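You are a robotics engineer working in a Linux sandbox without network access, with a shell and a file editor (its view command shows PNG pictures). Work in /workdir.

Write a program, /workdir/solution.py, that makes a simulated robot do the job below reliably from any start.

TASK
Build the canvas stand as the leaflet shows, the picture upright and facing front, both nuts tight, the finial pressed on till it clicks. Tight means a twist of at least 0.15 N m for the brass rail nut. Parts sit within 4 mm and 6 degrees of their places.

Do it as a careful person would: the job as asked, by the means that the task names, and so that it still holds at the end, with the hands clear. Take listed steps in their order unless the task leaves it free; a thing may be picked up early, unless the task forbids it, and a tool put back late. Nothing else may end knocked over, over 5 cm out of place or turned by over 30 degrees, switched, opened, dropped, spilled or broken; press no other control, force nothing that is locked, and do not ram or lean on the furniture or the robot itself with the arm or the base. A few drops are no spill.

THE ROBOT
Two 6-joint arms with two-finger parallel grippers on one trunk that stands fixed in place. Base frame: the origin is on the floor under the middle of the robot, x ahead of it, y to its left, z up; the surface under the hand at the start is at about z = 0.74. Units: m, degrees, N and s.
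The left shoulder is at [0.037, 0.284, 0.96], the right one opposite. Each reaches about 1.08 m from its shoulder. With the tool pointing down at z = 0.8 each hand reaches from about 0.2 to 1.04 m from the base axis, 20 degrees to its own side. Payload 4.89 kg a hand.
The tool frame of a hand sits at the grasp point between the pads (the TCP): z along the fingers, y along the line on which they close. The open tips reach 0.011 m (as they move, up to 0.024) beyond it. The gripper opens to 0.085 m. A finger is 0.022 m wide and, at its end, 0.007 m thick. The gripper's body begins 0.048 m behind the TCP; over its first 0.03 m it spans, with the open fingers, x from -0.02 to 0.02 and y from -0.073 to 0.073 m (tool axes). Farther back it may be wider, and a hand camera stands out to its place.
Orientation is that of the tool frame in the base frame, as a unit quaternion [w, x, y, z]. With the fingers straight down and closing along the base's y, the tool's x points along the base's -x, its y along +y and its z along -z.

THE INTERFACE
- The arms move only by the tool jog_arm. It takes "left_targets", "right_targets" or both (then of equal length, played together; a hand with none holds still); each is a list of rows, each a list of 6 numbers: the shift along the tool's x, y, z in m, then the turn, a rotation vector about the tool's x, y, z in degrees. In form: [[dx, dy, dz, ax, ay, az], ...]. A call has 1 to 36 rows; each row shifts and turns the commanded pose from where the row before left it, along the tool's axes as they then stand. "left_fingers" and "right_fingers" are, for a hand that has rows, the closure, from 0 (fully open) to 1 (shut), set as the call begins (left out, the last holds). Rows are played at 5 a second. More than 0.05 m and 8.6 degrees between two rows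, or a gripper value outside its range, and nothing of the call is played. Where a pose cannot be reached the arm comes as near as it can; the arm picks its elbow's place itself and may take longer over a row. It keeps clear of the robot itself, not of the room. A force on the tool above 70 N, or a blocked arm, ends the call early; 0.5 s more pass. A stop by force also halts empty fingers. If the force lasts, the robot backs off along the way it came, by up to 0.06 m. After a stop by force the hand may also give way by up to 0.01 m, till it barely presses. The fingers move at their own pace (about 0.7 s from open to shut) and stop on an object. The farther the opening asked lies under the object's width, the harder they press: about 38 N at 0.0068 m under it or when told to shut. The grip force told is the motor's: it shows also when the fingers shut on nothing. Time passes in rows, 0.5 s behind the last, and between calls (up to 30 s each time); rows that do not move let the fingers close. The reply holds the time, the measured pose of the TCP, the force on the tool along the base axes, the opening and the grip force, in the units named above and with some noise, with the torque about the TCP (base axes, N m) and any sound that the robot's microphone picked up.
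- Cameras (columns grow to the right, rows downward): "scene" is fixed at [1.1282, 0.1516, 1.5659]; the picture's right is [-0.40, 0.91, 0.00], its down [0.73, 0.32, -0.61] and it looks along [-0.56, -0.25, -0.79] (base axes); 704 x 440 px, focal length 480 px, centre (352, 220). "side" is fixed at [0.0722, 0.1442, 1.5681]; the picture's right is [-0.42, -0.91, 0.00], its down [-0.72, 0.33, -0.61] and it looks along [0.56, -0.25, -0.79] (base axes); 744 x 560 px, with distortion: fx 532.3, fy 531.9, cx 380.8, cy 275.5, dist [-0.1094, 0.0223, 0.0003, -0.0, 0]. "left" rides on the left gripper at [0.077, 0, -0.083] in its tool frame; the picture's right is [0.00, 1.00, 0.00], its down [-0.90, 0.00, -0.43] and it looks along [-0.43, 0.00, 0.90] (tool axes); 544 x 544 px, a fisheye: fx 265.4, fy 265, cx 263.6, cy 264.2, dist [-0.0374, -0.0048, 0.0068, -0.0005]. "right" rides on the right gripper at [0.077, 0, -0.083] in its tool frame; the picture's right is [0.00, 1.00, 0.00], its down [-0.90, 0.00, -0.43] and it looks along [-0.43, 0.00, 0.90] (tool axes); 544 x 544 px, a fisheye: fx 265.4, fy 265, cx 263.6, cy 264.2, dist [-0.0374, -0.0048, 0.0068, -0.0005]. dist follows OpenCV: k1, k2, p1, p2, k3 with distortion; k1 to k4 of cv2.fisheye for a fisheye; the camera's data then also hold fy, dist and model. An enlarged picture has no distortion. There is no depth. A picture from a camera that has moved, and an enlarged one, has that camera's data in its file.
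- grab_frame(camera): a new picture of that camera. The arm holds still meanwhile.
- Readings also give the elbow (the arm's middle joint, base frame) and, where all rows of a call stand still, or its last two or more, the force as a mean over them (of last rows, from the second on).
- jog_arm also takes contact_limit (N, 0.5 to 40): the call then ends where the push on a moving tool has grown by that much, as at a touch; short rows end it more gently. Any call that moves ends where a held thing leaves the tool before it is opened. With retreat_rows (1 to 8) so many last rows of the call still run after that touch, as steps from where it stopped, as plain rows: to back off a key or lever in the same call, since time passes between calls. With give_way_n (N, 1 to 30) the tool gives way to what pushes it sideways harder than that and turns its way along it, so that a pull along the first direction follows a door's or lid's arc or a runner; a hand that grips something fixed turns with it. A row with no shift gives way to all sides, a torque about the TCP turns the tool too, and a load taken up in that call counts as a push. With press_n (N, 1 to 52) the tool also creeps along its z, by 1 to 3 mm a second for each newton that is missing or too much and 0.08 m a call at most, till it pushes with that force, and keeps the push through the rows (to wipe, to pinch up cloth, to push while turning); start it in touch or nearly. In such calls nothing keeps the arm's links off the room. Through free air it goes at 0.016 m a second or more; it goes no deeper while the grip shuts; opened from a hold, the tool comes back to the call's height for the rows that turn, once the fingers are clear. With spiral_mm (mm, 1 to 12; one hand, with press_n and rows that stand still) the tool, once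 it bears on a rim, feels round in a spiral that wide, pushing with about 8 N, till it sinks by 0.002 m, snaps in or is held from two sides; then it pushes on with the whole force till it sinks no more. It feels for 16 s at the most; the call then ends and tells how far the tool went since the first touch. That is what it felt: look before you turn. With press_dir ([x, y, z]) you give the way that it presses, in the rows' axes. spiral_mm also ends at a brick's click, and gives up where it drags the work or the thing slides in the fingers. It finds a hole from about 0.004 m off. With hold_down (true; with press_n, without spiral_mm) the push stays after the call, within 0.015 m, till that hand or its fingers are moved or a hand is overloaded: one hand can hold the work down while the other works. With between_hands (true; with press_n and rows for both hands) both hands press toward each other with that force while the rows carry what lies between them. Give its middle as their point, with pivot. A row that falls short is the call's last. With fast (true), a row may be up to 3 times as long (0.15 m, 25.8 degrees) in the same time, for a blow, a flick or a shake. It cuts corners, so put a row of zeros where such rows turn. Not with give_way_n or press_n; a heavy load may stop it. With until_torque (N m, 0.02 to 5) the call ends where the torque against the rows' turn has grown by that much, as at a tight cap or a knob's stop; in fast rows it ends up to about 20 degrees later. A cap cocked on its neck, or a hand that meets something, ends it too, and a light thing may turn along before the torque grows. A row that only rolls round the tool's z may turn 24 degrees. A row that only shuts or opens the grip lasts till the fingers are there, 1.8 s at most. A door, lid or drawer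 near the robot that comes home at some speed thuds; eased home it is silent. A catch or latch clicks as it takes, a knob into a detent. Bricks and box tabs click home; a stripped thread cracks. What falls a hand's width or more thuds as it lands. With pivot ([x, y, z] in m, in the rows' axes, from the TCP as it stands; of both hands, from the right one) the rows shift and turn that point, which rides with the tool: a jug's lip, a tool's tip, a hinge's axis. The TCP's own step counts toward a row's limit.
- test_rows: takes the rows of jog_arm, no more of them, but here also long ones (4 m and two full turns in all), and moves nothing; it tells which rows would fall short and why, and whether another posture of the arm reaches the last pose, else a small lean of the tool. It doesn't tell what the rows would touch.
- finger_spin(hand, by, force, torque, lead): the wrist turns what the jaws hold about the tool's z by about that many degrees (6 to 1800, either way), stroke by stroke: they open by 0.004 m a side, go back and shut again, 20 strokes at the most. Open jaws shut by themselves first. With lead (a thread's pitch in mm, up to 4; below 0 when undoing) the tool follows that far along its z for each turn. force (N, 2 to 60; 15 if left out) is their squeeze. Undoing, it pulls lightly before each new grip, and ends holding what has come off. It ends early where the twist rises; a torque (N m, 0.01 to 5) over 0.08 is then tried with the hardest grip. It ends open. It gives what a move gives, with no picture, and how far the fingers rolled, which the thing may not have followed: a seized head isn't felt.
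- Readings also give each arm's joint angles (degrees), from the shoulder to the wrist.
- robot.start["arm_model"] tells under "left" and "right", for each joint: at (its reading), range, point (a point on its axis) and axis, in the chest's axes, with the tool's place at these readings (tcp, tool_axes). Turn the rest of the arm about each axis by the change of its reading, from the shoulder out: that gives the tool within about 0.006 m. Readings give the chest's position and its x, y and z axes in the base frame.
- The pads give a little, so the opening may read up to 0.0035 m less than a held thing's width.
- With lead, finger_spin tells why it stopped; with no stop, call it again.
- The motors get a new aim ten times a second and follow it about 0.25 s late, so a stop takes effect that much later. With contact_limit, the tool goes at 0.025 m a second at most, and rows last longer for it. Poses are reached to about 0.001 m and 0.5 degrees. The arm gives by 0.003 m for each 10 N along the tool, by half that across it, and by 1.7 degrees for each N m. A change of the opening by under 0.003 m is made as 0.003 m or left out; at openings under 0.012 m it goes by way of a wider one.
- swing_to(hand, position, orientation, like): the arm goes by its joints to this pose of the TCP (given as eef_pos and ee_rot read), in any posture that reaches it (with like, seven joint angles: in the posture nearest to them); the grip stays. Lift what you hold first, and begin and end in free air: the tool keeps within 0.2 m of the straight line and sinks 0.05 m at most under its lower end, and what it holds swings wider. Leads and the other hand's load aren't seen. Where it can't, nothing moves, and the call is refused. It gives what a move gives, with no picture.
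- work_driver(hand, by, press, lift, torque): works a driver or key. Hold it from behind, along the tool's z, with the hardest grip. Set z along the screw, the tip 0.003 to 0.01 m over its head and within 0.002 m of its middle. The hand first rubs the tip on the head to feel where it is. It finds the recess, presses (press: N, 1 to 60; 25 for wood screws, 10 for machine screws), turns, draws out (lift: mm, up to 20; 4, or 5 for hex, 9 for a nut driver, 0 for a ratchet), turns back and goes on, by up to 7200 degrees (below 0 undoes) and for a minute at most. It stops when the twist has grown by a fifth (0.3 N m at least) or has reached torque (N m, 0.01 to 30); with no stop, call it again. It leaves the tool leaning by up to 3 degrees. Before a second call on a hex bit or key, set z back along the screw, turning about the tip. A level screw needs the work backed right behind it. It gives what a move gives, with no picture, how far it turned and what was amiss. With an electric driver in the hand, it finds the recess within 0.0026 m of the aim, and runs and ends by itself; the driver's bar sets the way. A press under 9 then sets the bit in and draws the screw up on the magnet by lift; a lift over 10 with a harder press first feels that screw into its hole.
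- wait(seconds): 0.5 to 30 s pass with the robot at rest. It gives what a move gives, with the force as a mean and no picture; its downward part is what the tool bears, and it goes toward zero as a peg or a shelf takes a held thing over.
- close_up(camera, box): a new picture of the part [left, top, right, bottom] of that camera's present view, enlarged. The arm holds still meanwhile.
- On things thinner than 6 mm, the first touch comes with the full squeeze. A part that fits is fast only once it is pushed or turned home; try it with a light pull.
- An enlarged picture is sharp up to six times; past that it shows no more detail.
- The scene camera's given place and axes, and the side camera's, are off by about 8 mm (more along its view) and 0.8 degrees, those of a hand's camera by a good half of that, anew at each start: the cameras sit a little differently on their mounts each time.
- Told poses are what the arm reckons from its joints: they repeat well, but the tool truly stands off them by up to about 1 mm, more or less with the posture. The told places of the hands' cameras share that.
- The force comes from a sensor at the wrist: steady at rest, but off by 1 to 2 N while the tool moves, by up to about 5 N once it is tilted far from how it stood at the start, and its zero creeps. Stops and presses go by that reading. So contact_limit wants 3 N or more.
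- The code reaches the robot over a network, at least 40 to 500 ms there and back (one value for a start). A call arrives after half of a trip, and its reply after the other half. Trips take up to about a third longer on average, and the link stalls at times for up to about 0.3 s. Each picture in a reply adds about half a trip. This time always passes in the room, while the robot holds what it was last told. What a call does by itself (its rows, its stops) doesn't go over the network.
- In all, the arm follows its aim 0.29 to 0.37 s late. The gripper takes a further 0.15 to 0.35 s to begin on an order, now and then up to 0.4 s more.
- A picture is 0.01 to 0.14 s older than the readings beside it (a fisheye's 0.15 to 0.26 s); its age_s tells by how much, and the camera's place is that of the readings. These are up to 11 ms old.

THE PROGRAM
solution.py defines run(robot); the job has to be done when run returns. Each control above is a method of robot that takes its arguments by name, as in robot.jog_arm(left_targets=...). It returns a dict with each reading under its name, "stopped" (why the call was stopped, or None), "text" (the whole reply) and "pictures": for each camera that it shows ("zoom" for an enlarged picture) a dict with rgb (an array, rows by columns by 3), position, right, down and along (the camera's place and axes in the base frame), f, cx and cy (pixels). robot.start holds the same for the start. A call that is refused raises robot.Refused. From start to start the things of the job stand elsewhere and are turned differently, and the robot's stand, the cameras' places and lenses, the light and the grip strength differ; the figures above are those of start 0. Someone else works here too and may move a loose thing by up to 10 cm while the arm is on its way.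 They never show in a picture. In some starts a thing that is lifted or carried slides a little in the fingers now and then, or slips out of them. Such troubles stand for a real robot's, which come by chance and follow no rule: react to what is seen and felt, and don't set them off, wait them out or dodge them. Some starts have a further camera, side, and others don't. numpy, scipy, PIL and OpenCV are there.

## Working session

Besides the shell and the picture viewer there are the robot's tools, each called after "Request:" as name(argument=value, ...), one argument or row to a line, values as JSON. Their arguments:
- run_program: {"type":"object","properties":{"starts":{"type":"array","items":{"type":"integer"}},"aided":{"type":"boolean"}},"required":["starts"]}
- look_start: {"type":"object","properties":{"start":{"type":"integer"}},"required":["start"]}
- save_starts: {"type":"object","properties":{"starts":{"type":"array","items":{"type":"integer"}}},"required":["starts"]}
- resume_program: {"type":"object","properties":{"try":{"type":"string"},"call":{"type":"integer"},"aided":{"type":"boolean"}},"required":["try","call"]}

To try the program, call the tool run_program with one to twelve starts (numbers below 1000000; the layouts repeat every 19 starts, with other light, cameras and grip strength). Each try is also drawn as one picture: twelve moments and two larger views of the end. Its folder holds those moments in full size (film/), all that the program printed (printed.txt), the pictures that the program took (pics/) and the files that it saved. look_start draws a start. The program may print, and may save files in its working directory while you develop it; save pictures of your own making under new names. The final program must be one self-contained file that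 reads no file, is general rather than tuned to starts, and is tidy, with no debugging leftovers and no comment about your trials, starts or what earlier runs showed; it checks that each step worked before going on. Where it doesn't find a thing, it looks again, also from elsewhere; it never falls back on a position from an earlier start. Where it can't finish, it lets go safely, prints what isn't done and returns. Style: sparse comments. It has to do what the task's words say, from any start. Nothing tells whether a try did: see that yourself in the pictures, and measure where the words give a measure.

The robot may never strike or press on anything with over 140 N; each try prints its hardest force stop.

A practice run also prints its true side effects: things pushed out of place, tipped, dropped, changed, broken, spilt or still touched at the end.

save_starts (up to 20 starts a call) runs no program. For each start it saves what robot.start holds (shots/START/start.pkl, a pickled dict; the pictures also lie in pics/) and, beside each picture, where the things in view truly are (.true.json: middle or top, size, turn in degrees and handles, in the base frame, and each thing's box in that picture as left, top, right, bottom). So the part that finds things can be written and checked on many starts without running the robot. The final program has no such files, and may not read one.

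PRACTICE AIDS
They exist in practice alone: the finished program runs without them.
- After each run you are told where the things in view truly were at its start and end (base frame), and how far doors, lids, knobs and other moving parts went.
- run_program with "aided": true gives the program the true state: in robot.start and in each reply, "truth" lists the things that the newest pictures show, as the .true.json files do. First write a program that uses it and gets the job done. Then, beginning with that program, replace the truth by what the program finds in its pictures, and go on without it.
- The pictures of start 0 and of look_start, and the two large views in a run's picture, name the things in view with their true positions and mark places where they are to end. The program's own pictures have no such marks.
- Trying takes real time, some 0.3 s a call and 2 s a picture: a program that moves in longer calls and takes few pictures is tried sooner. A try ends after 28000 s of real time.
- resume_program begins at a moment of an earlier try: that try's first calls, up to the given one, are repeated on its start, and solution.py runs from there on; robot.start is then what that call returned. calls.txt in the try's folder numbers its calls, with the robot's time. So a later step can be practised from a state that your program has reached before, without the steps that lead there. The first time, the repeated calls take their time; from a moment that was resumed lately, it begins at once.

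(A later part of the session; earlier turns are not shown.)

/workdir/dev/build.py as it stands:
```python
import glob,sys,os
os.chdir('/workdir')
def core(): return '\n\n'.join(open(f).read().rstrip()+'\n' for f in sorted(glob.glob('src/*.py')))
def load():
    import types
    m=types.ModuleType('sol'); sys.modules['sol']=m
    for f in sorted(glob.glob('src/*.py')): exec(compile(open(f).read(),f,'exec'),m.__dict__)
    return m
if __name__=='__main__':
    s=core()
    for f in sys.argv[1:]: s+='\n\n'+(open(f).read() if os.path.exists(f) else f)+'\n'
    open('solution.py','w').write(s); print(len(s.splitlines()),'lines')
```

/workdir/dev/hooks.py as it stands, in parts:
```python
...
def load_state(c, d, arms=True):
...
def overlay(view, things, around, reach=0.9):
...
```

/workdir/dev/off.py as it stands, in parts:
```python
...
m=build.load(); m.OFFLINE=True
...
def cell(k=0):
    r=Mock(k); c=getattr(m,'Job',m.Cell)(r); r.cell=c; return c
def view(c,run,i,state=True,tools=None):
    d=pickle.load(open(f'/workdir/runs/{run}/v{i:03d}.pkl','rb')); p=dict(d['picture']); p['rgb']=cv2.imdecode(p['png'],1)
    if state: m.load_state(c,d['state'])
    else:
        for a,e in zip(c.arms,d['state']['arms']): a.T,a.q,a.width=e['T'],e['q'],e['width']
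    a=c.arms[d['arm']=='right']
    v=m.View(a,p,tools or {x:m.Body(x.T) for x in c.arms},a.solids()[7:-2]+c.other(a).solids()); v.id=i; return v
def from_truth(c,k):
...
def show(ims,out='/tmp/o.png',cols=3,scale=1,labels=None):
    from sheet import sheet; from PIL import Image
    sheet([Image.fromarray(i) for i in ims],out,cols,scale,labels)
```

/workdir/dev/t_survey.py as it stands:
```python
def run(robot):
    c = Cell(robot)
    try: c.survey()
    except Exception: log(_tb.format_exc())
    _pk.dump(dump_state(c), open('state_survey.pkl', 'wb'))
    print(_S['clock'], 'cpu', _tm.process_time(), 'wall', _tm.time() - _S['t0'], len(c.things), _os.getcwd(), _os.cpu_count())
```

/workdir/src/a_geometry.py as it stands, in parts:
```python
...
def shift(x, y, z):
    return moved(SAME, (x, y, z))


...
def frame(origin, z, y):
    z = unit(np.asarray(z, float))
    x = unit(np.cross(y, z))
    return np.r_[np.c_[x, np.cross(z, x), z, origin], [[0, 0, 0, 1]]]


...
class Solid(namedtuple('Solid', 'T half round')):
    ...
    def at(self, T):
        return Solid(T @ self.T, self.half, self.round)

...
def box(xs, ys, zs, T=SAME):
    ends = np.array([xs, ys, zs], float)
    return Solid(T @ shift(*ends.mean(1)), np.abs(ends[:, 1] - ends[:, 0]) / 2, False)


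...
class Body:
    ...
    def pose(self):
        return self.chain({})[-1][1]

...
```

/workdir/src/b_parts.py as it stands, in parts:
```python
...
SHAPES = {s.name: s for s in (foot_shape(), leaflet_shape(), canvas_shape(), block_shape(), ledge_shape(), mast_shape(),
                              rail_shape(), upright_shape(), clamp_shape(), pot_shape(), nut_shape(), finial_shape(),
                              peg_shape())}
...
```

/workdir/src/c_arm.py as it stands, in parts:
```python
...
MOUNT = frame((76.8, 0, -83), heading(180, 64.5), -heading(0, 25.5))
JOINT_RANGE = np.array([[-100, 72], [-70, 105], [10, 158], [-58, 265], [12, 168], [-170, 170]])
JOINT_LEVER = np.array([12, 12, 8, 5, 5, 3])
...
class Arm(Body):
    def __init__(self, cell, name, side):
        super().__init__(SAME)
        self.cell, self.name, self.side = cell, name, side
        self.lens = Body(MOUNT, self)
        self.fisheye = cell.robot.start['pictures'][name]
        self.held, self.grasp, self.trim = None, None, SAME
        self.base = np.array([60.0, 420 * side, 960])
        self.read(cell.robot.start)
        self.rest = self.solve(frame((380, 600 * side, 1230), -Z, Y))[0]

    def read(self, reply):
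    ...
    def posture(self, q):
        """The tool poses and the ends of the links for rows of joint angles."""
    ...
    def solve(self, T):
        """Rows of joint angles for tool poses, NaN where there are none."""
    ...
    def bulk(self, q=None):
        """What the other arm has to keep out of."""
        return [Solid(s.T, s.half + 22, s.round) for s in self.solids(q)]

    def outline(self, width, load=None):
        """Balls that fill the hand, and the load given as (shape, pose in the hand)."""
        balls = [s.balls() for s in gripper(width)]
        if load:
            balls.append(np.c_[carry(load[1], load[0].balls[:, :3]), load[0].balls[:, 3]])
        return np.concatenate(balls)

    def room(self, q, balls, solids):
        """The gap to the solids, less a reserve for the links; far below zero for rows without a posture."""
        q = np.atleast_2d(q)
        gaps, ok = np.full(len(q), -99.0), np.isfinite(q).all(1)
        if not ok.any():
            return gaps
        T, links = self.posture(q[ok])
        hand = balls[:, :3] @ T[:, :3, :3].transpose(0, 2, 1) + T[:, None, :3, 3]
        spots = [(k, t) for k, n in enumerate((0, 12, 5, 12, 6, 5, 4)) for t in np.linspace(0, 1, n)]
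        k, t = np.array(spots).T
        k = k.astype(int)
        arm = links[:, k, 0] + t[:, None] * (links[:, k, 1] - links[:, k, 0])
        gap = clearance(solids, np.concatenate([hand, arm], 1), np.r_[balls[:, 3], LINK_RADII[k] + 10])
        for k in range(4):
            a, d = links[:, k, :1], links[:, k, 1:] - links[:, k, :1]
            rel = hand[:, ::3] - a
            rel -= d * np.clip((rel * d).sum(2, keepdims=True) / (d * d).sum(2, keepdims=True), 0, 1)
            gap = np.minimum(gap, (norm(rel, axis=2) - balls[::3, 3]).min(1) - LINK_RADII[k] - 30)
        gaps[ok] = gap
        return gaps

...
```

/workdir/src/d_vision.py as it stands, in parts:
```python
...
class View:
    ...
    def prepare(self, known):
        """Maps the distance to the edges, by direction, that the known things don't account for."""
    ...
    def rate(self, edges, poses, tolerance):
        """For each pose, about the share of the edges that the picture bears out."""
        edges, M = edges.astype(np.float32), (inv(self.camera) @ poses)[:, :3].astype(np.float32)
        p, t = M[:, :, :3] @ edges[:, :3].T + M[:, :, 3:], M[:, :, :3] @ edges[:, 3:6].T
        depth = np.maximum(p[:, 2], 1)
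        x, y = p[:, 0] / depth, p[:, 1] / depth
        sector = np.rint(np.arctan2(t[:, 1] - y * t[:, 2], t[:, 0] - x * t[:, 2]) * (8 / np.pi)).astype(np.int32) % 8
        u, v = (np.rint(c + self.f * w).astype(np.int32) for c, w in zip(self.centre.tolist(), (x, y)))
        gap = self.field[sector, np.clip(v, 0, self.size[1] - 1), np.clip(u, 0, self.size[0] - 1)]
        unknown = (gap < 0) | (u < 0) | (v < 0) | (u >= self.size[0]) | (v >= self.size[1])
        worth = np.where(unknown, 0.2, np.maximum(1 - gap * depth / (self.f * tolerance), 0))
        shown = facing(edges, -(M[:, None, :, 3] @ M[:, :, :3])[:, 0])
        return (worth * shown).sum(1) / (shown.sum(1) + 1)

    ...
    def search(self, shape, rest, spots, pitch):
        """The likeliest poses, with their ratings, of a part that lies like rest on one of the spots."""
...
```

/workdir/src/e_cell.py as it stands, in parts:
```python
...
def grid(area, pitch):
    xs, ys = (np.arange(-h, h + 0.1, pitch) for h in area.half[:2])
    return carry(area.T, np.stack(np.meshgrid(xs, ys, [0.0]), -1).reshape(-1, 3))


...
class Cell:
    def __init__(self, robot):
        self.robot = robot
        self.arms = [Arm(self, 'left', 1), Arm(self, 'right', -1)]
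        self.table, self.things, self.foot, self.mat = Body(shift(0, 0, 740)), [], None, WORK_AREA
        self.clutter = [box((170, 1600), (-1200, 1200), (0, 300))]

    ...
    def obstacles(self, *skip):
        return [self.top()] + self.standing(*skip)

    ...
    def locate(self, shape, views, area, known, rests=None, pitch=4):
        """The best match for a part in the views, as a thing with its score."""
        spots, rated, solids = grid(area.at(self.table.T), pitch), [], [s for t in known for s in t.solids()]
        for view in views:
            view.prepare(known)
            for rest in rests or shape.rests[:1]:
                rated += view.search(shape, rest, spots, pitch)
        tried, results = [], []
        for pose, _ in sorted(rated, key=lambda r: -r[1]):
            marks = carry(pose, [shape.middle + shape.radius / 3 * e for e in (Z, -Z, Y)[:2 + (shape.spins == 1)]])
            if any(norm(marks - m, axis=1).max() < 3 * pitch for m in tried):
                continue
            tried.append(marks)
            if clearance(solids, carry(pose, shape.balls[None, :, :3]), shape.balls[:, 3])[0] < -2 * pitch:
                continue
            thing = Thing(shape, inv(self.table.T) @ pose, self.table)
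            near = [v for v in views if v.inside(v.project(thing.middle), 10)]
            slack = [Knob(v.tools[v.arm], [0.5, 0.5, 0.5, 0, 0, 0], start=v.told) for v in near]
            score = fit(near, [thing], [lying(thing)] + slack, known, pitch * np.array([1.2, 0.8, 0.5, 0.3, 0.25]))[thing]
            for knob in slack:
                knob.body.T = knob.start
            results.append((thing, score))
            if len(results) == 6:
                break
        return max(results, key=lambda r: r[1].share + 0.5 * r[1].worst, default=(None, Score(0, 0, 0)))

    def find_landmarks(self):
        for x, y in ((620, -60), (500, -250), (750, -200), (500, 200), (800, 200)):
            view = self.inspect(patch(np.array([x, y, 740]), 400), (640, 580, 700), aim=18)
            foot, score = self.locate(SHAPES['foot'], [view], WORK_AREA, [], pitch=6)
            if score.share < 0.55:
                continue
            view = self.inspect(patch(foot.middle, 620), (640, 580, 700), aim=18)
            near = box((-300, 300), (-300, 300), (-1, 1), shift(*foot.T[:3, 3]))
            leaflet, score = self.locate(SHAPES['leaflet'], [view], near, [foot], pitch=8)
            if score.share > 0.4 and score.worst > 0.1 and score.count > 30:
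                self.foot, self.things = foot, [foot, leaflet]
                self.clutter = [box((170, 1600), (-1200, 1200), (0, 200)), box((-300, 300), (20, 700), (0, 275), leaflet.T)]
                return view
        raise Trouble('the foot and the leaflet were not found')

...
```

Request:
run_program(
  starts=[0,5,10,14],
)

```text
start 0: the program ran to its end; ended at 35 s after 16 calls; force stops 0; side effects: none; picture: runs/012_start0/film.png
truly, at the start (base frame, m): easel foot middle [0.594, -0.184, 0.767], turned -178.0 degrees; easel upright middle [0.741, -0.134, 0.747], turned 175.0 degrees; ledge peg middle [0.665, -0.021, 0.758], turned 99.0 degrees; easel upright middle [0.795, -0.171, 0.747], turned -176.0 degrees; ledge peg middle [0.49, 0.024, 0.758], turned 22.0 degrees; canvas ledge middle [0.406, -0.16, 0.751], turned -90.0 degrees; easel top rail middle [0.915, -0.095, 0.747], turned 84.0 degrees; easel mast middle [0.839, -0.168, 0.746], turned 180.0 degrees; little sunset canvas middle [0.31, -0.187, 0.838], turned 65.0 degrees; canvas clamp middle [0.299, -0.039, 0.752], turned -119.0 degrees; blue dipper pot middle [0.404, -0.01, 0.765], turned -62.0 degrees; brass rail nut middle [0.626, -0.018, 0.747], turned -102.0 degrees; brass rail nut middle [0.55, -0.034, 0.747], turned 113.0 degrees; mast finial middle [0.47, -0.05, 0.752], turned -63.0 degrees; leaflet middle [0.6, -0.39, 0.873], turned -180.0 degrees; slotted canvas block middle [0.31, -0.187, 0.756], turned -115.0 degrees
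truly, at the end (base frame, m): easel foot middle [0.594, -0.184, 0.767], turned -178.0 degrees; easel upright middle [0.741, -0.134, 0.747], turned 175.0 degrees; ledge peg middle [0.665, -0.021, 0.758], turned 99.0 degrees; easel upright middle [0.795, -0.171, 0.747], turned -176.0 degrees; ledge peg middle [0.49, 0.024, 0.758], turned 22.0 degrees; canvas ledge middle [0.406, -0.16, 0.751], turned -90.0 degrees; easel top rail middle [0.915, -0.095, 0.747], turned 84.0 degrees; easel mast middle [0.839, -0.168, 0.746], turned 180.0 degrees; little sunset canvas middle [0.31, -0.187, 0.838], turned 65.0 degrees; canvas clamp middle [0.299, -0.039, 0.752], turned -119.0 degrees; blue dipper pot middle [0.404, -0.01, 0.765], turned -62.0 degrees; brass rail nut middle [0.626, -0.018, 0.747], turned -102.0 degrees; brass rail nut middle [0.55, -0.034, 0.747], turned 113.0 degrees; mast finial middle [0.47, -0.05, 0.752], turned -63.0 degrees; leaflet middle [0.6, -0.39, 0.873], turned -180.0 degrees; slotted canvas block middle [0.31, -0.187, 0.756], turned -115.0 degrees
35.0 cpu 18.054470762 wall 63.92827582359314 2 /workdir/runs/012_start0 2

start 5: the program ran to its end; ended at 48 s after 22 calls; force stops 0; side effects: none; picture: runs/012_start5/film.png
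truly, at the start (base frame, m): easel foot middle [0.556, -0.176, 0.767], turned 178.0 degrees; easel upright middle [0.693, -0.161, 0.747], turned -180.0 degrees; ledge peg middle [0.435, 0.004, 0.758], turned -97.0 degrees; easel upright middle [0.744, -0.092, 0.747], turned -177.0 degrees; ledge peg middle [0.4, -0.035, 0.758], turned -54.0 degrees; canvas ledge middle [0.333, -0.131, 0.751], turned -90.0 degrees; easel top rail middle [0.863, -0.146, 0.747], turned 87.0 degrees; easel mast middle [0.805, -0.256, 0.746], turned 177.0 degrees; little sunset canvas middle [0.271, -0.291, 0.838], turned 90.0 degrees; canvas clamp middle [0.237, -0.17, 0.752], turned -159.0 degrees; blue dipper pot middle [0.251, -0.038, 0.765], turned -37.0 degrees; brass rail nut middle [0.553, -0.011, 0.747], turned 122.0 degrees; brass rail nut middle [0.5, -0.025, 0.747], turned 90.0 degrees; mast finial middle [0.403, -0.103, 0.752], turned 100.0 degrees; leaflet middle [0.558, -0.385, 0.873], turned -179.0 degrees; leaflet middle [0.505, -0.589, 0.873], turned 0.0 degrees
truly, at the end (base frame, m): easel foot middle [0.556, -0.176, 0.767], turned 178.0 degrees; easel upright middle [0.693, -0.161, 0.747], turned -180.0 degrees; ledge peg middle [0.435, 0.004, 0.758], turned -97.0 degrees; easel upright middle [0.744, -0.092, 0.747], turned -177.0 degrees; ledge peg middle [0.4, -0.035, 0.758], turned -54.0 degrees; canvas ledge middle [0.333, -0.131, 0.751], turned -90.0 degrees; easel top rail middle [0.863, -0.146, 0.747], turned 87.0 degrees; easel mast middle [0.805, -0.256, 0.746], turned 177.0 degrees; little sunset canvas middle [0.271, -0.291, 0.838], turned 90.0 degrees; canvas clamp middle [0.237, -0.17, 0.752], turned -159.0 degrees; blue dipper pot middle [0.251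, -0.038, 0.765], turned -37.0 degrees; brass rail nut middle [0.553, -0.011, 0.747], turned 122.0 degrees; brass rail nut middle [0.5, -0.025, 0.747], turned 90.0 degrees; mast finial middle [0.403, -0.103, 0.752], turned 100.0 degrees; leaflet middle [0.558, -0.385, 0.873], turned -179.0 degrees; red tape gun middle [0.99, -0.164, 0.769], turned -90.0 degrees
48.2 cpu 13.564337301 wall 78.03344988822937 2 /workdir/runs/012_start5 2

start 10: the program ran to its end; ended at 18 s after 8 calls; force stops 0; side effects: none; picture: runs/012_start10/film.png
truly, at the start (base frame, m): easel foot middle [0.7, -0.12, 0.767], turned -180.0 degrees; easel upright middle [0.862, -0.113, 0.747], turned -178.0 degrees; ledge peg middle [0.559, -0.066, 0.758], turned 143.0 degrees; easel upright middle [0.9, -0.105, 0.747], turned -180.0 degrees; ledge peg middle [0.493, 0.06, 0.758], turned -49.0 degrees; canvas ledge middle [0.505, -0.11, 0.751], turned -90.0 degrees; easel top rail middle [1.029, -0.136, 0.747], turned -99.0 degrees; easel mast middle [0.946, -0.075, 0.746], turned -179.0 degrees; little sunset canvas middle [0.414, -0.262, 0.838], turned 105.0 degrees; canvas clamp middle [0.394, -0.102, 0.752], turned -145.0 degrees; blue dipper pot middle [0.384, 0.021, 0.765], turned -106.0 degrees; brass rail nut middle [0.699, 0.007, 0.747], turned 120.0 degrees; brass rail nut middle [0.759, 0.042, 0.747], turned -80.0 degrees; mast finial middle [0.583, 0.04, 0.752], turned 74.0 degrees; leaflet middle [0.699, -0.337, 0.873], turned -179.0 degrees; leaflet middle [0.655, -0.539, 0.873], turned 0.0 degrees
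truly, at the end (base frame, m): easel foot middle [0.7, -0.12, 0.767], turned -180.0 degrees; easel upright middle [0.862, -0.113, 0.747], turned -178.0 degrees; ledge peg middle [0.559, -0.066, 0.758], turned 143.0 degrees; easel upright middle [0.9, -0.105, 0.747], turned -180.0 degrees; ledge peg middle [0.493, 0.06, 0.758], turned -49.0 degrees; canvas ledge middle [0.505, -0.11, 0.751], turned -90.0 degrees; easel top rail middle [1.029, -0.136, 0.747], turned -99.0 degrees; easel mast middle [0.946, -0.075, 0.746], turned -179.0 degrees; little sunset canvas middle [0.414, -0.262, 0.838], turned 105.0 degrees; canvas clamp middle [0.394, -0.102, 0.752], turned -145.0 degrees; blue dipper pot middle [0.384, 0.021, 0.765], turned -106.0 degrees; brass rail nut middle [0.699, 0.007, 0.747], turned 120.0 degrees; brass rail nut middle [0.759, 0.042, 0.747], turned -80.0 degrees; mast finial middle [0.583, 0.04, 0.752], turned 74.0 degrees; leaflet middle [0.699, -0.337, 0.873], turned -179.0 degrees
17.4 cpu 9.455835508 wall 34.22370958328247 2 /workdir/runs/012_start10 2

start 14: the program ran to its end; ended at 12 s after 6 calls; force stops 0; side effects: none; picture: runs/012_start14/film.png
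truly, at the start (base frame, m): easel foot middle [0.629, -0.012, 0.767], turned 3.0 degrees; easel upright middle [0.812, -0.005, 0.747], turned -180.0 degrees; ledge peg middle [0.761, 0.109, 0.758], turned -131.0 degrees; easel upright middle [0.852, -0.022, 0.747], turned -177.0 degrees; ledge peg middle [0.578, 0.132, 0.758], turned -75.0 degrees; canvas ledge middle [0.469, -0.015, 0.751], turned -90.0 degrees; easel top rail middle [0.979, 0.042, 0.747], turned -82.0 degrees; easel mast middle [0.9, -0.04, 0.746], turned 179.0 degrees; little sunset canvas middle [0.373, -0.11, 0.838], turned 91.0 degrees; canvas clamp middle [0.372, 0.047, 0.752], turned -120.0 degrees; blue dipper pot middle [0.344, 0.147, 0.765], turned -138.0 degrees; brass rail nut middle [0.691, 0.135, 0.747], turned 81.0 degrees; brass rail nut middle [0.62, 0.139, 0.747], turned 98.0 degrees; mast finial middle [0.486, 0.136, 0.752], turned 1.0 degrees; leaflet middle [0.65, -0.241, 0.873], turned -180.0 degrees; slotted canvas block middle [0.373, -0.11, 0.756], turned -89.0 degrees
truly, at the end (base frame, m): easel foot middle [0.629, -0.012, 0.767], turned 3.0 degrees; easel upright middle [0.812, -0.005, 0.747], turned -180.0 degrees; ledge peg middle [0.761, 0.109, 0.758], turned -131.0 degrees; easel upright middle [0.852, -0.022, 0.747], turned -177.0 degrees; ledge peg middle [0.578, 0.132, 0.758], turned -75.0 degrees; canvas ledge middle [0.469, -0.015, 0.751], turned -90.0 degrees; easel top rail middle [0.979, 0.042, 0.747], turned -82.0 degrees; easel mast middle [0.9, -0.04, 0.746], turned 179.0 degrees; little sunset canvas middle [0.373, -0.11, 0.838], turned 91.0 degrees; canvas clamp middle [0.372, 0.047, 0.752], turned -120.0 degrees; blue dipper pot middle [0.344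, 0.147, 0.765], turned -138.0 degrees; brass rail nut middle [0.691, 0.135, 0.747], turned 81.0 degrees; brass rail nut middle [0.62, 0.139, 0.747], turned 98.0 degrees; mast finial middle [0.486, 0.136, 0.752], turned 1.0 degrees
11.7 cpu 8.78425979 wall 25.50103497505188 2 /workdir/runs/012_start14 2
```

```bash
cd /workdir && for k in 0 5 10 14; do echo == $k; grep -E "locate|find_mat|Trouble|Error|!!|vantage" runs/012_start$k/log.txt | cut -c1-200 | tail -12; done
```

```text
== 0
  16.3 c8 locate foot [2] (0.85 0.84 293) [ 592.8 -185.1  767.7] [-1.0, -0.04, -0.0] [0. 0. 1.] 3.1s
  16.3 c8 vantage left [30. 23. 41. 75. 81. 80.] 0.0s
  21.5 c10 locate leaflet [3] (0.66 0.00 21) [825.9 -37.1 863.7] [-0.01, 1.0, -0.0] [0. 0. 1.] 1.2s
  21.5 c10 vantage left [ 25.  38.  25.  76.  80. 106.] 0.0s
  25.1 c12 locate foot [4] (0.81 0.75 279) [ 592.  -185.5  767.9] [-1.0, -0.04, -0.0] [0. 0. 1.] 3.1s
  25.1 c12 vantage left [ 20.  31.  31.  65.  71. 100.] 0.0s
  30.2 c14 locate leaflet [5] (0.78 0.66 81) [ 603.3 -395.8  864.1] [-1.0, 0.0, -0.0] [0. 0. 1.] 1.5s
  30.2 c14 vantage left [30. 43. 52. 92. 79. 80.] 0.0s
  35.0 c16 vantage left [ 44.  56.  28.  78. 100. -55.] 0.0s
  35.0 c16 !! route Trouble no free way for the right arm
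    raise Trouble('no free way for the %s arm' % self.name)
<run_path>.Trouble: no free way for the right arm
== 5
  15.2 c8 vantage left [30. 17. 50. 78. 81. 80.] 0.0s
  19.8 c10 locate leaflet [3] (0.68 0.45 62) [ 560.1 -380.1  863.4] [-1.0, -0.01, 0.0] [0. 0. 1.] 1.3s
  19.8 c10 vantage left [30. 37. 63. 97. 78. 79.] 0.0s
  24.3 c12 vantage left [ 43.  54.  30.  76.  97. -36.] 0.0s
  29.6 c14 vantage left [  17.   38.   57.   83.   62. -154.] 0.0s
  34.0 c16 vantage left [  46.   -3.  141.  188.  100. -146.] 0.0s
  37.7 c18 vantage left [ 12.  17.  98. 118.  55. -11.] 0.0s
  44.8 c20 vantage right [12. 25. 80. 93. 87. 11.] 0.0s
  48.2 c22 vantage right [ 27.  14.  98. 113. 102. -94.] 0.0s
  48.2 c22 !! route Trouble no free way for the left arm
    raise Trouble('no free way for the %s arm' % self.name)
<run_path>.Trouble: no free way for the left arm
== 10
   2.3 c2 vantage right [14. 16. 51. 70. 84.  4.] 0.0s
   5.5 c4 locate foot [0] (0.69 0.51 204) [ 697.6 -116.4  767.4] [-1.0, 0.0, -0.0] [0. 0. 1.] 5.1s
   5.5 c4 vantage right [14. 27. 30. 62. 90. -6.] 0.0s
  12.6 c6 locate leaflet [1] (0.51 0.37 53) [ 690.6 -340.1  863.4] [-1.0, -0.01, 0.0] [0. 0. 1.] 1.7s
  12.6 c6 vantage left [23. 52. 35. 83. 80. 62.] 0.0s
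  17.4 c8 vantage left [ 37.  56.  28.  82. 101. -73.] 0.0s
  17.4 c8 !! route Trouble no free way for the right arm
    raise Trouble('no free way for the %s arm' % self.name)
<run_path>.Trouble: no free way for the right arm
== 14
   2.0 c2 vantage right [ 9. 12. 58. 73. 80. 29.] 0.0s
   4.2 c4 locate foot [0] (0.85 0.79 290) [628.7 -13.5 767. ] [1.0, 0.05, 0.0] [0. 0. 1.] 4.5s
   4.2 c4 vantage right [15. 28. 38. 66. 82. 85.] 0.1s
  11.7 c6 locate leaflet [1] (0.88 0.85 87) [ 649.6 -240.5  863.2] [-1.0, -0.0, 0.0] [0. 0. 1.] 1.6s
  11.7 c6 vantage left [22. 41. 54. 87. 82. 41.] 0.0s
  11.7 c6 !! route Trouble no free way for the right arm
    raise Trouble('no free way for the %s arm' % self.name)
<run_path>.Trouble: no free way for the right arm
```

```bash
cd /workdir && cat > /tmp/a.py <<'E'
import sys,re; sys.path.insert(0,'/workdir/dev')
from off import *
ims=[]
for k,i in ((0,1),(0,3),(0,5),(5,1),(5,3),(10,1)):
    c=cell(k); v=view(c,f'012_start{k}',i); from_truth(c,k)
    ims.append(m.overlay(v,c.things[:2],c.things,5))
show(ims,scale=0.7)
c=cell(14); m.load_state(c,pickle.load(open('runs/012_start14/state_survey.pkl','rb')))
a=c.arms[1]; print(a.q,a.rest,c.arms[0].q)
b=a.outline(85)
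for n,s in (('obst',c.obstacles()),('other',c.arms[0].bulk()),('none',[])): print(n,a.room(np.array([a.q,a.rest]),b,s))
E
python3 /tmp/a.py | grep -v " view "
```

```text
[15.2 27.9 38.3 66.2 81.6 85.5] [-50.8 -18.5  92.4  73.9  90.  -50.8] [ 7.3  7.1 84.4 91.5 90.   7.3]
obst [ 30.  -47.8]
other [30. 30.]
none [30. 30.]
```

View /tmp/o.png

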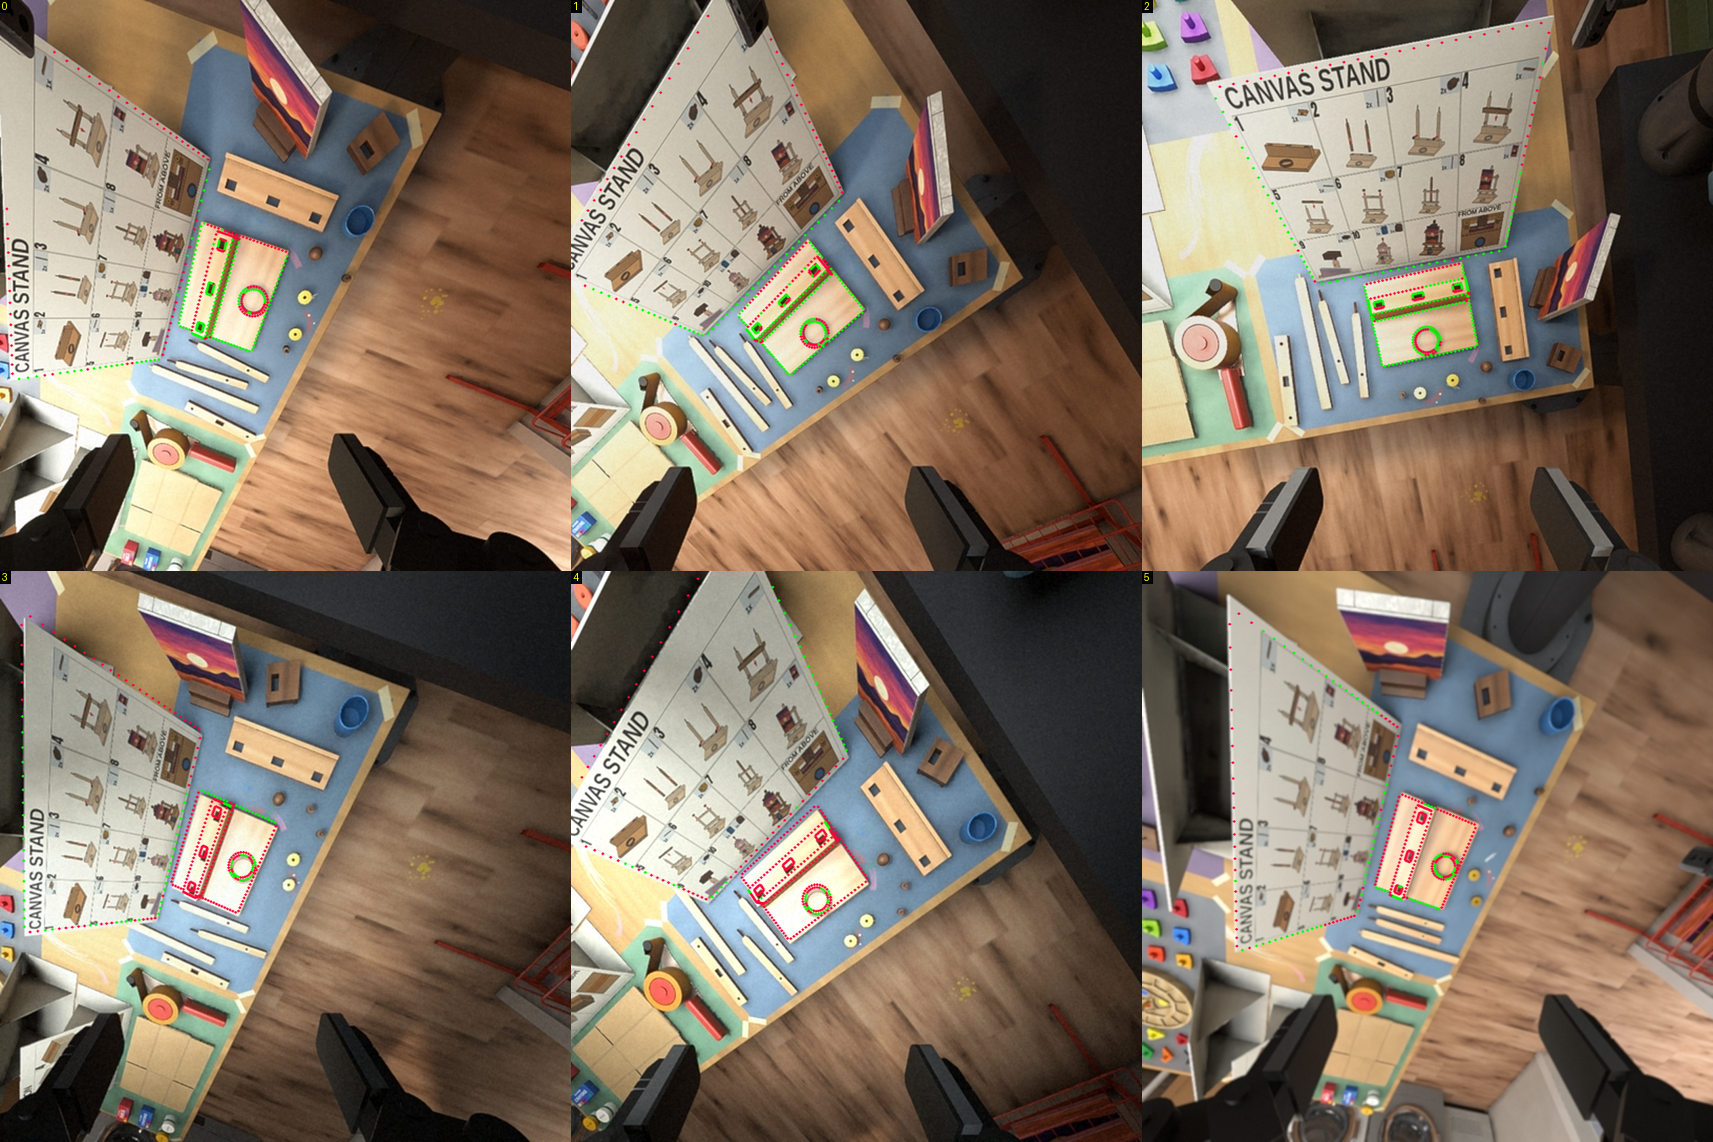

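```bash
cd /workdir && cat > dev/sub.py <<'E'
def sub(f,a,b):
    f='/workdir/'+f; s=open(f).read(); assert s.count(a)==1,(f,a,s.count(a)); open(f,'w').write(s.replace(a,b))
E
cat > /tmp/e.py <<'E'
import sys; sys.path.insert(0,'/workdir/dev')
from sub import sub
sub('src/c_arm.py',"self.rest = self.solve(frame((380, 600 * side, 1230), -Z, Y))[0]","self.rest = np.array([-35.0, 0, 75, 75, 90, 0])")
sub('src/e_cell.py',"key=lambda r: r[1].share + 0.5 * r[1].worst","key=lambda r: r[1].share + 1.5 * min(r[1].worst, 0.4)")
sub('src/e_cell.py',"score.share > 0.4 and score.worst > 0.1 and score.count > 30","score.share > 0.35 and score.worst > 0.1 and score.count > 30")
E
python3 /tmp/e.py; cat > /tmp/a.py <<'E'
import sys,re; sys.path.insert(0,'/workdir/dev')
from off import *
for k,i in ((0,1),(0,3),(0,5),(5,1),(5,3),(10,1),(14,1)):
    c=cell(k); v=view(c,f'012_start{k}',i); from_truth(c,k); foot=c.things[0]
    near = m.box((-300, 300), (-300, 300), (-1, 1), m.shift(*foot.T[:3, 3]))
    c.locate(m.SHAPES['leaflet'],[v],near,[foot],pitch=8); print(c.things[1].middle)
for a in c.arms: print(a.posture(a.rest)[0][0,:3,3],a.room(a.rest,a.outline(85),c.obstacles()))
E
python3 /tmp/a.py | grep -v " view "
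```

```text
   0.0 c1 locate leaflet [1] (0.69 0.00 20) [ 574.  -463.6  863.3] [1.0, 0.0, -0.0] [0. 0. 1.] 1.3s
[ 600.  -390.   863.3]
   0.0 c2 locate leaflet [3] (0.47 -0.00 15) [862.9 -28.1 863.3] [0.09, 1.0, -0.0] [0. 0. 1.] 1.2s
[ 600.  -390.   863.3]
   0.0 c3 locate leaflet [5] (0.85 0.80 88) [ 596.  -395.9  863.7] [-1.0, 0.0, -0.0] [0. 0. 1.] 1.2s
[ 600.  -390.   863.3]
   0.0 c4 locate leaflet [1] (0.70 0.47 73) [ 562.8 -383.5  863.4] [-1.0, -0.01, 0.0] [0. 0. 1.] 1.1s
[ 558.  -385.   863.3]
   0.0 c5 locate leaflet [3] (0.68 0.45 62) [ 560.1 -380.1  863.4] [-1.0, -0.01, 0.0] [0. 0. 1.] 1.2s
[ 558.  -385.   863.3]
   0.0 c6 locate leaflet [1] (0.69 0.00 22) [616.   44.1 863.3] [-1.0, -0.0, -0.0] [0. 0. 1.] 1.3s
[ 699.  -337.   863.3]
   0.0 c7 locate leaflet [1] (0.88 0.85 87) [ 649.6 -240.4  863.4] [-1.0, -0.0, 0.0] [0. 0. 1.] 1.2s
[ 650.  -241.   863.3]
[ 528.9  584.8 1244.5] [-37.2]
[ 528.9 -584.8 1244.5] [-37.2]
```

```bash
cd /workdir && cat > /tmp/e.py <<'E'
import sys; sys.path.insert(0,'/workdir/dev')
from sub import sub
sub('src/c_arm.py',"[[-100, 72],","[[-55, 72],")
sub('src/c_arm.py',"spots = [(k, t) for k, n in enumerate((0, 12, 5, 12, 6, 5, 4)) for t in np.linspace(0, 1, n)]","spots = [(k, t) for k, n in enumerate((0, 10, 5, 12, 6, 5, 4)) for t in np.linspace(0.2 * (k == 1), 1, n)]")
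sub('src/e_cell.py',"self.clutter = [box((170, 1600), (-1200, 1200), (0, 300))]","self.clutter = [box((200, 1600), (-1200, 1200), (0, 195)), box((330, 1600), (-1200, 1200), (0, 280))]")
sub('src/e_cell.py',"self.clutter = [box((170, 1600), (-1200, 1200), (0, 200)), box((-300, 300), (20, 700), (0, 275), leaflet.T)]","self.clutter[1] = box((-280, 280), (20, 700), (0, 275), leaflet.T)")
E
python3 /tmp/e.py; cat > /tmp/a.py <<'E'
import sys,re; sys.path.insert(0,'/workdir/dev')
from off import *
ims=[]
for k,i in ((0,1),(0,3),(10,1)):
    c=cell(k); v=view(c,f'012_start{k}',i); from_truth(c,k); foot=c.things[0]; s=m.SHAPES['leaflet']
    near = m.box((-300, 300), (-300, 300), (-1, 1), m.shift(*foot.T[:3, 3]))
    v.prepare([foot]); r=v.search(s,s.rests[0],m.grid(near.at(c.table.T),8),8)
    print(v.rate(s.edges,c.things[1].pose[None],10.4),c.things[1].pose[:3,3],[(p[:2,3].round(),p[0,0].round(2),x.round(2)) for p,x in r[:6]])
    ims.append(np.uint8(np.clip(np.stack([v.field.min(0)*60,v.covered*255,v.field.min(0)*60],-1),0,255)))
show(ims)
for a in c.arms: print(a.posture(a.rest)[0][0,:3,3],a.room(a.rest,a.outline(85),cell(0).obstacles()))
E
python3 /tmp/a.py | grep -v " view "
```

```text
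[0.6] [ 600. -390.  740.] [(array([ 622., -460.]), np.float64(1.0), np.float64(0.8)), (array([ 606., -460.]), np.float64(1.0), np.float64(0.78)), (array([ 598., -460.]), np.float64(1.0), np.float64(0.78)), (array([798.,  20.]), np.float64(-1.0), np.float64(0.78)), (array([ 614., -460.]), np.float64(1.0), np.float64(0.78)), (array([ 582., -460.]), np.float64(1.0), np.float64(0.78))]
[0.6] [ 600. -390.  740.] [(array([ 574., -468.]), np.float64(1.0), np.float64(0.81)), (array([ 582., -468.]), np.float64(1.0), np.float64(0.8)), (array([790.,   4.]), np.float64(-0.1), np.float64(0.8)), (array([ 614., -468.]), np.float64(1.0), np.float64(0.79)), (array([790.,  20.]), np.float64(-0.1), np.float64(0.79)), (array([ 638., -468.]), np.float64(1.0), np.float64(0.78))]
[0.7] [ 699. -337.  740.] [(array([680.,  44.]), np.float64(-1.0), np.float64(0.93)), (array([640.,  44.]), np.float64(-1.0), np.float64(0.93)), (array([624.,  44.]), np.float64(-1.0), np.float64(0.93)), (array([696.,  44.]), np.float64(-1.0), np.float64(0.92)), (array([664.,  44.]), np.float64(-1.0), np.float64(0.92)), (array([648.,  44.]), np.float64(-1.0), np.float64(0.91))]
[ 528.9  584.8 1244.5] [30.]
[ 528.9 -584.8 1244.5] [30.]
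```

View /tmp/o.png

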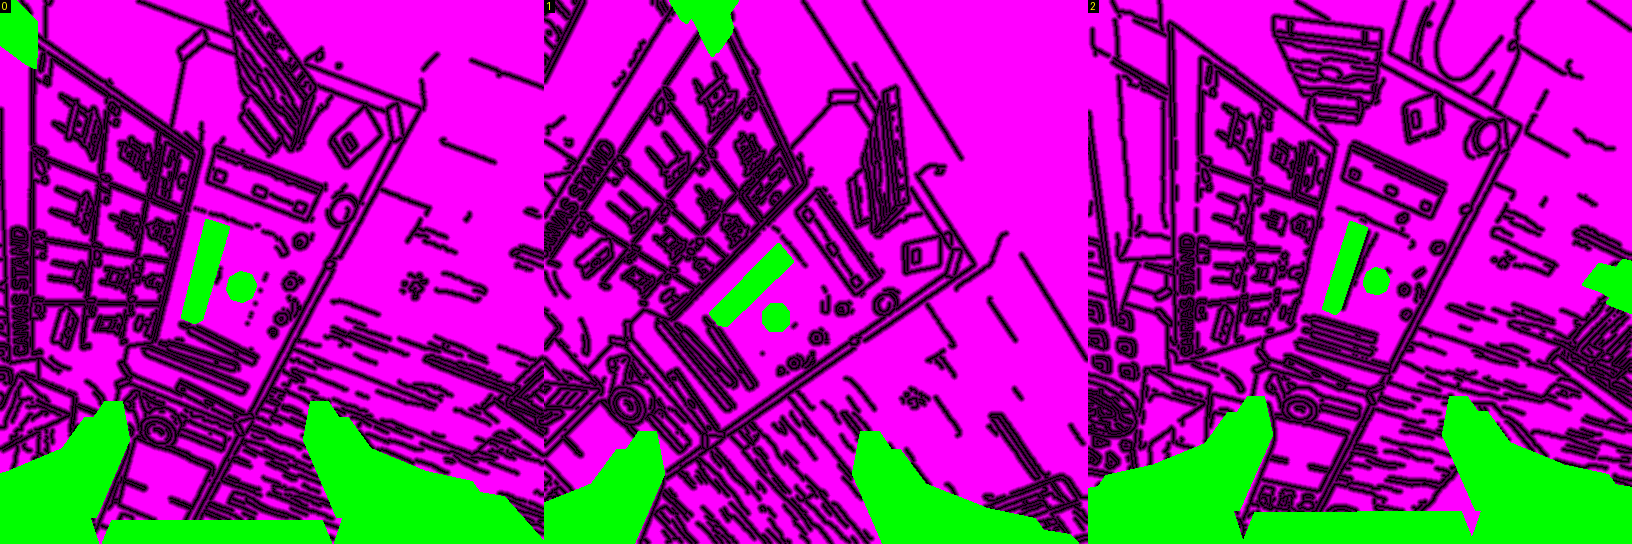

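```bash
cd /workdir && cat > /tmp/e.py <<'E'
import sys; sys.path.insert(0,'/workdir/dev')
from sub import sub
sub('src/d_vision.py',"return (worth * shown).sum(1) / (shown.sum(1) + 1)","return (worth * shown).sum(1) / (np.maximum(shown.sum(1), 0.7 * (edges[:, 12] == 0).sum()) + 1)")
E
python3 /tmp/e.py; cat > /tmp/a.py <<'E'
import sys,re; sys.path.insert(0,'/workdir/dev')
from off import *
for k,i in ((0,1),(0,3),(0,5),(5,1),(5,3),(10,1),(14,1)):
    c=cell(k); v=view(c,f'012_start{k}',i); from_truth(c,k); foot=c.things[0]
    near = m.box((-300, 300), (-300, 300), (-1, 1), m.shift(*foot.T[:3, 3]))
    c.locate(m.SHAPES['leaflet'],[v],near,[foot],pitch=8); print(c.things[1].middle)
E
python3 /tmp/a.py | grep -v " view "; python3 dev/build.py dev/hooks.py dev/t_survey.py
```

```text
   0.0 c1 locate leaflet [1] (0.76 0.75 65) [ 606.5 -394.7  863.4] [-1.0, 0.0, 0.0] [0. 0. 1.] 1.2s
[ 600.  -390.   863.3]
   0.0 c2 locate leaflet [3] (0.78 0.74 69) [ 595.9 -395.7  863.6] [-1.0, 0.0, 0.0] [0. 0. 1.] 1.2s
[ 600.  -390.   863.3]
   0.0 c3 locate leaflet [5] (0.85 0.80 88) [ 596.  -395.9  863.7] [-1.0, 0.0, -0.0] [0. 0. 1.] 1.2s
[ 600.  -390.   863.3]
   0.0 c4 locate leaflet [1] (0.70 0.47 73) [ 562.8 -383.5  863.4] [-1.0, -0.01, 0.0] [0. 0. 1.] 1.2s
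[ 558.  -385.   863.3]
   0.0 c5 locate leaflet [3] (0.68 0.45 62) [ 560.1 -380.1  863.4] [-1.0, -0.01, 0.0] [0. 0. 1.] 1.3s
[ 558.  -385.   863.3]
   0.0 c6 locate leaflet [1] (0.59 0.48 61) [ 702.4 -339.8  863.5] [-1.0, -0.01, -0.0] [0. 0. 1.] 1.1s
[ 699.  -337.   863.3]
   0.0 c7 locate leaflet [1] (0.88 0.85 87) [ 649.6 -240.4  863.4] [-1.0, -0.0, 0.0] [0. 0. 1.] 1.2s
[ 650.  -241.   863.3]
1181 lines
```

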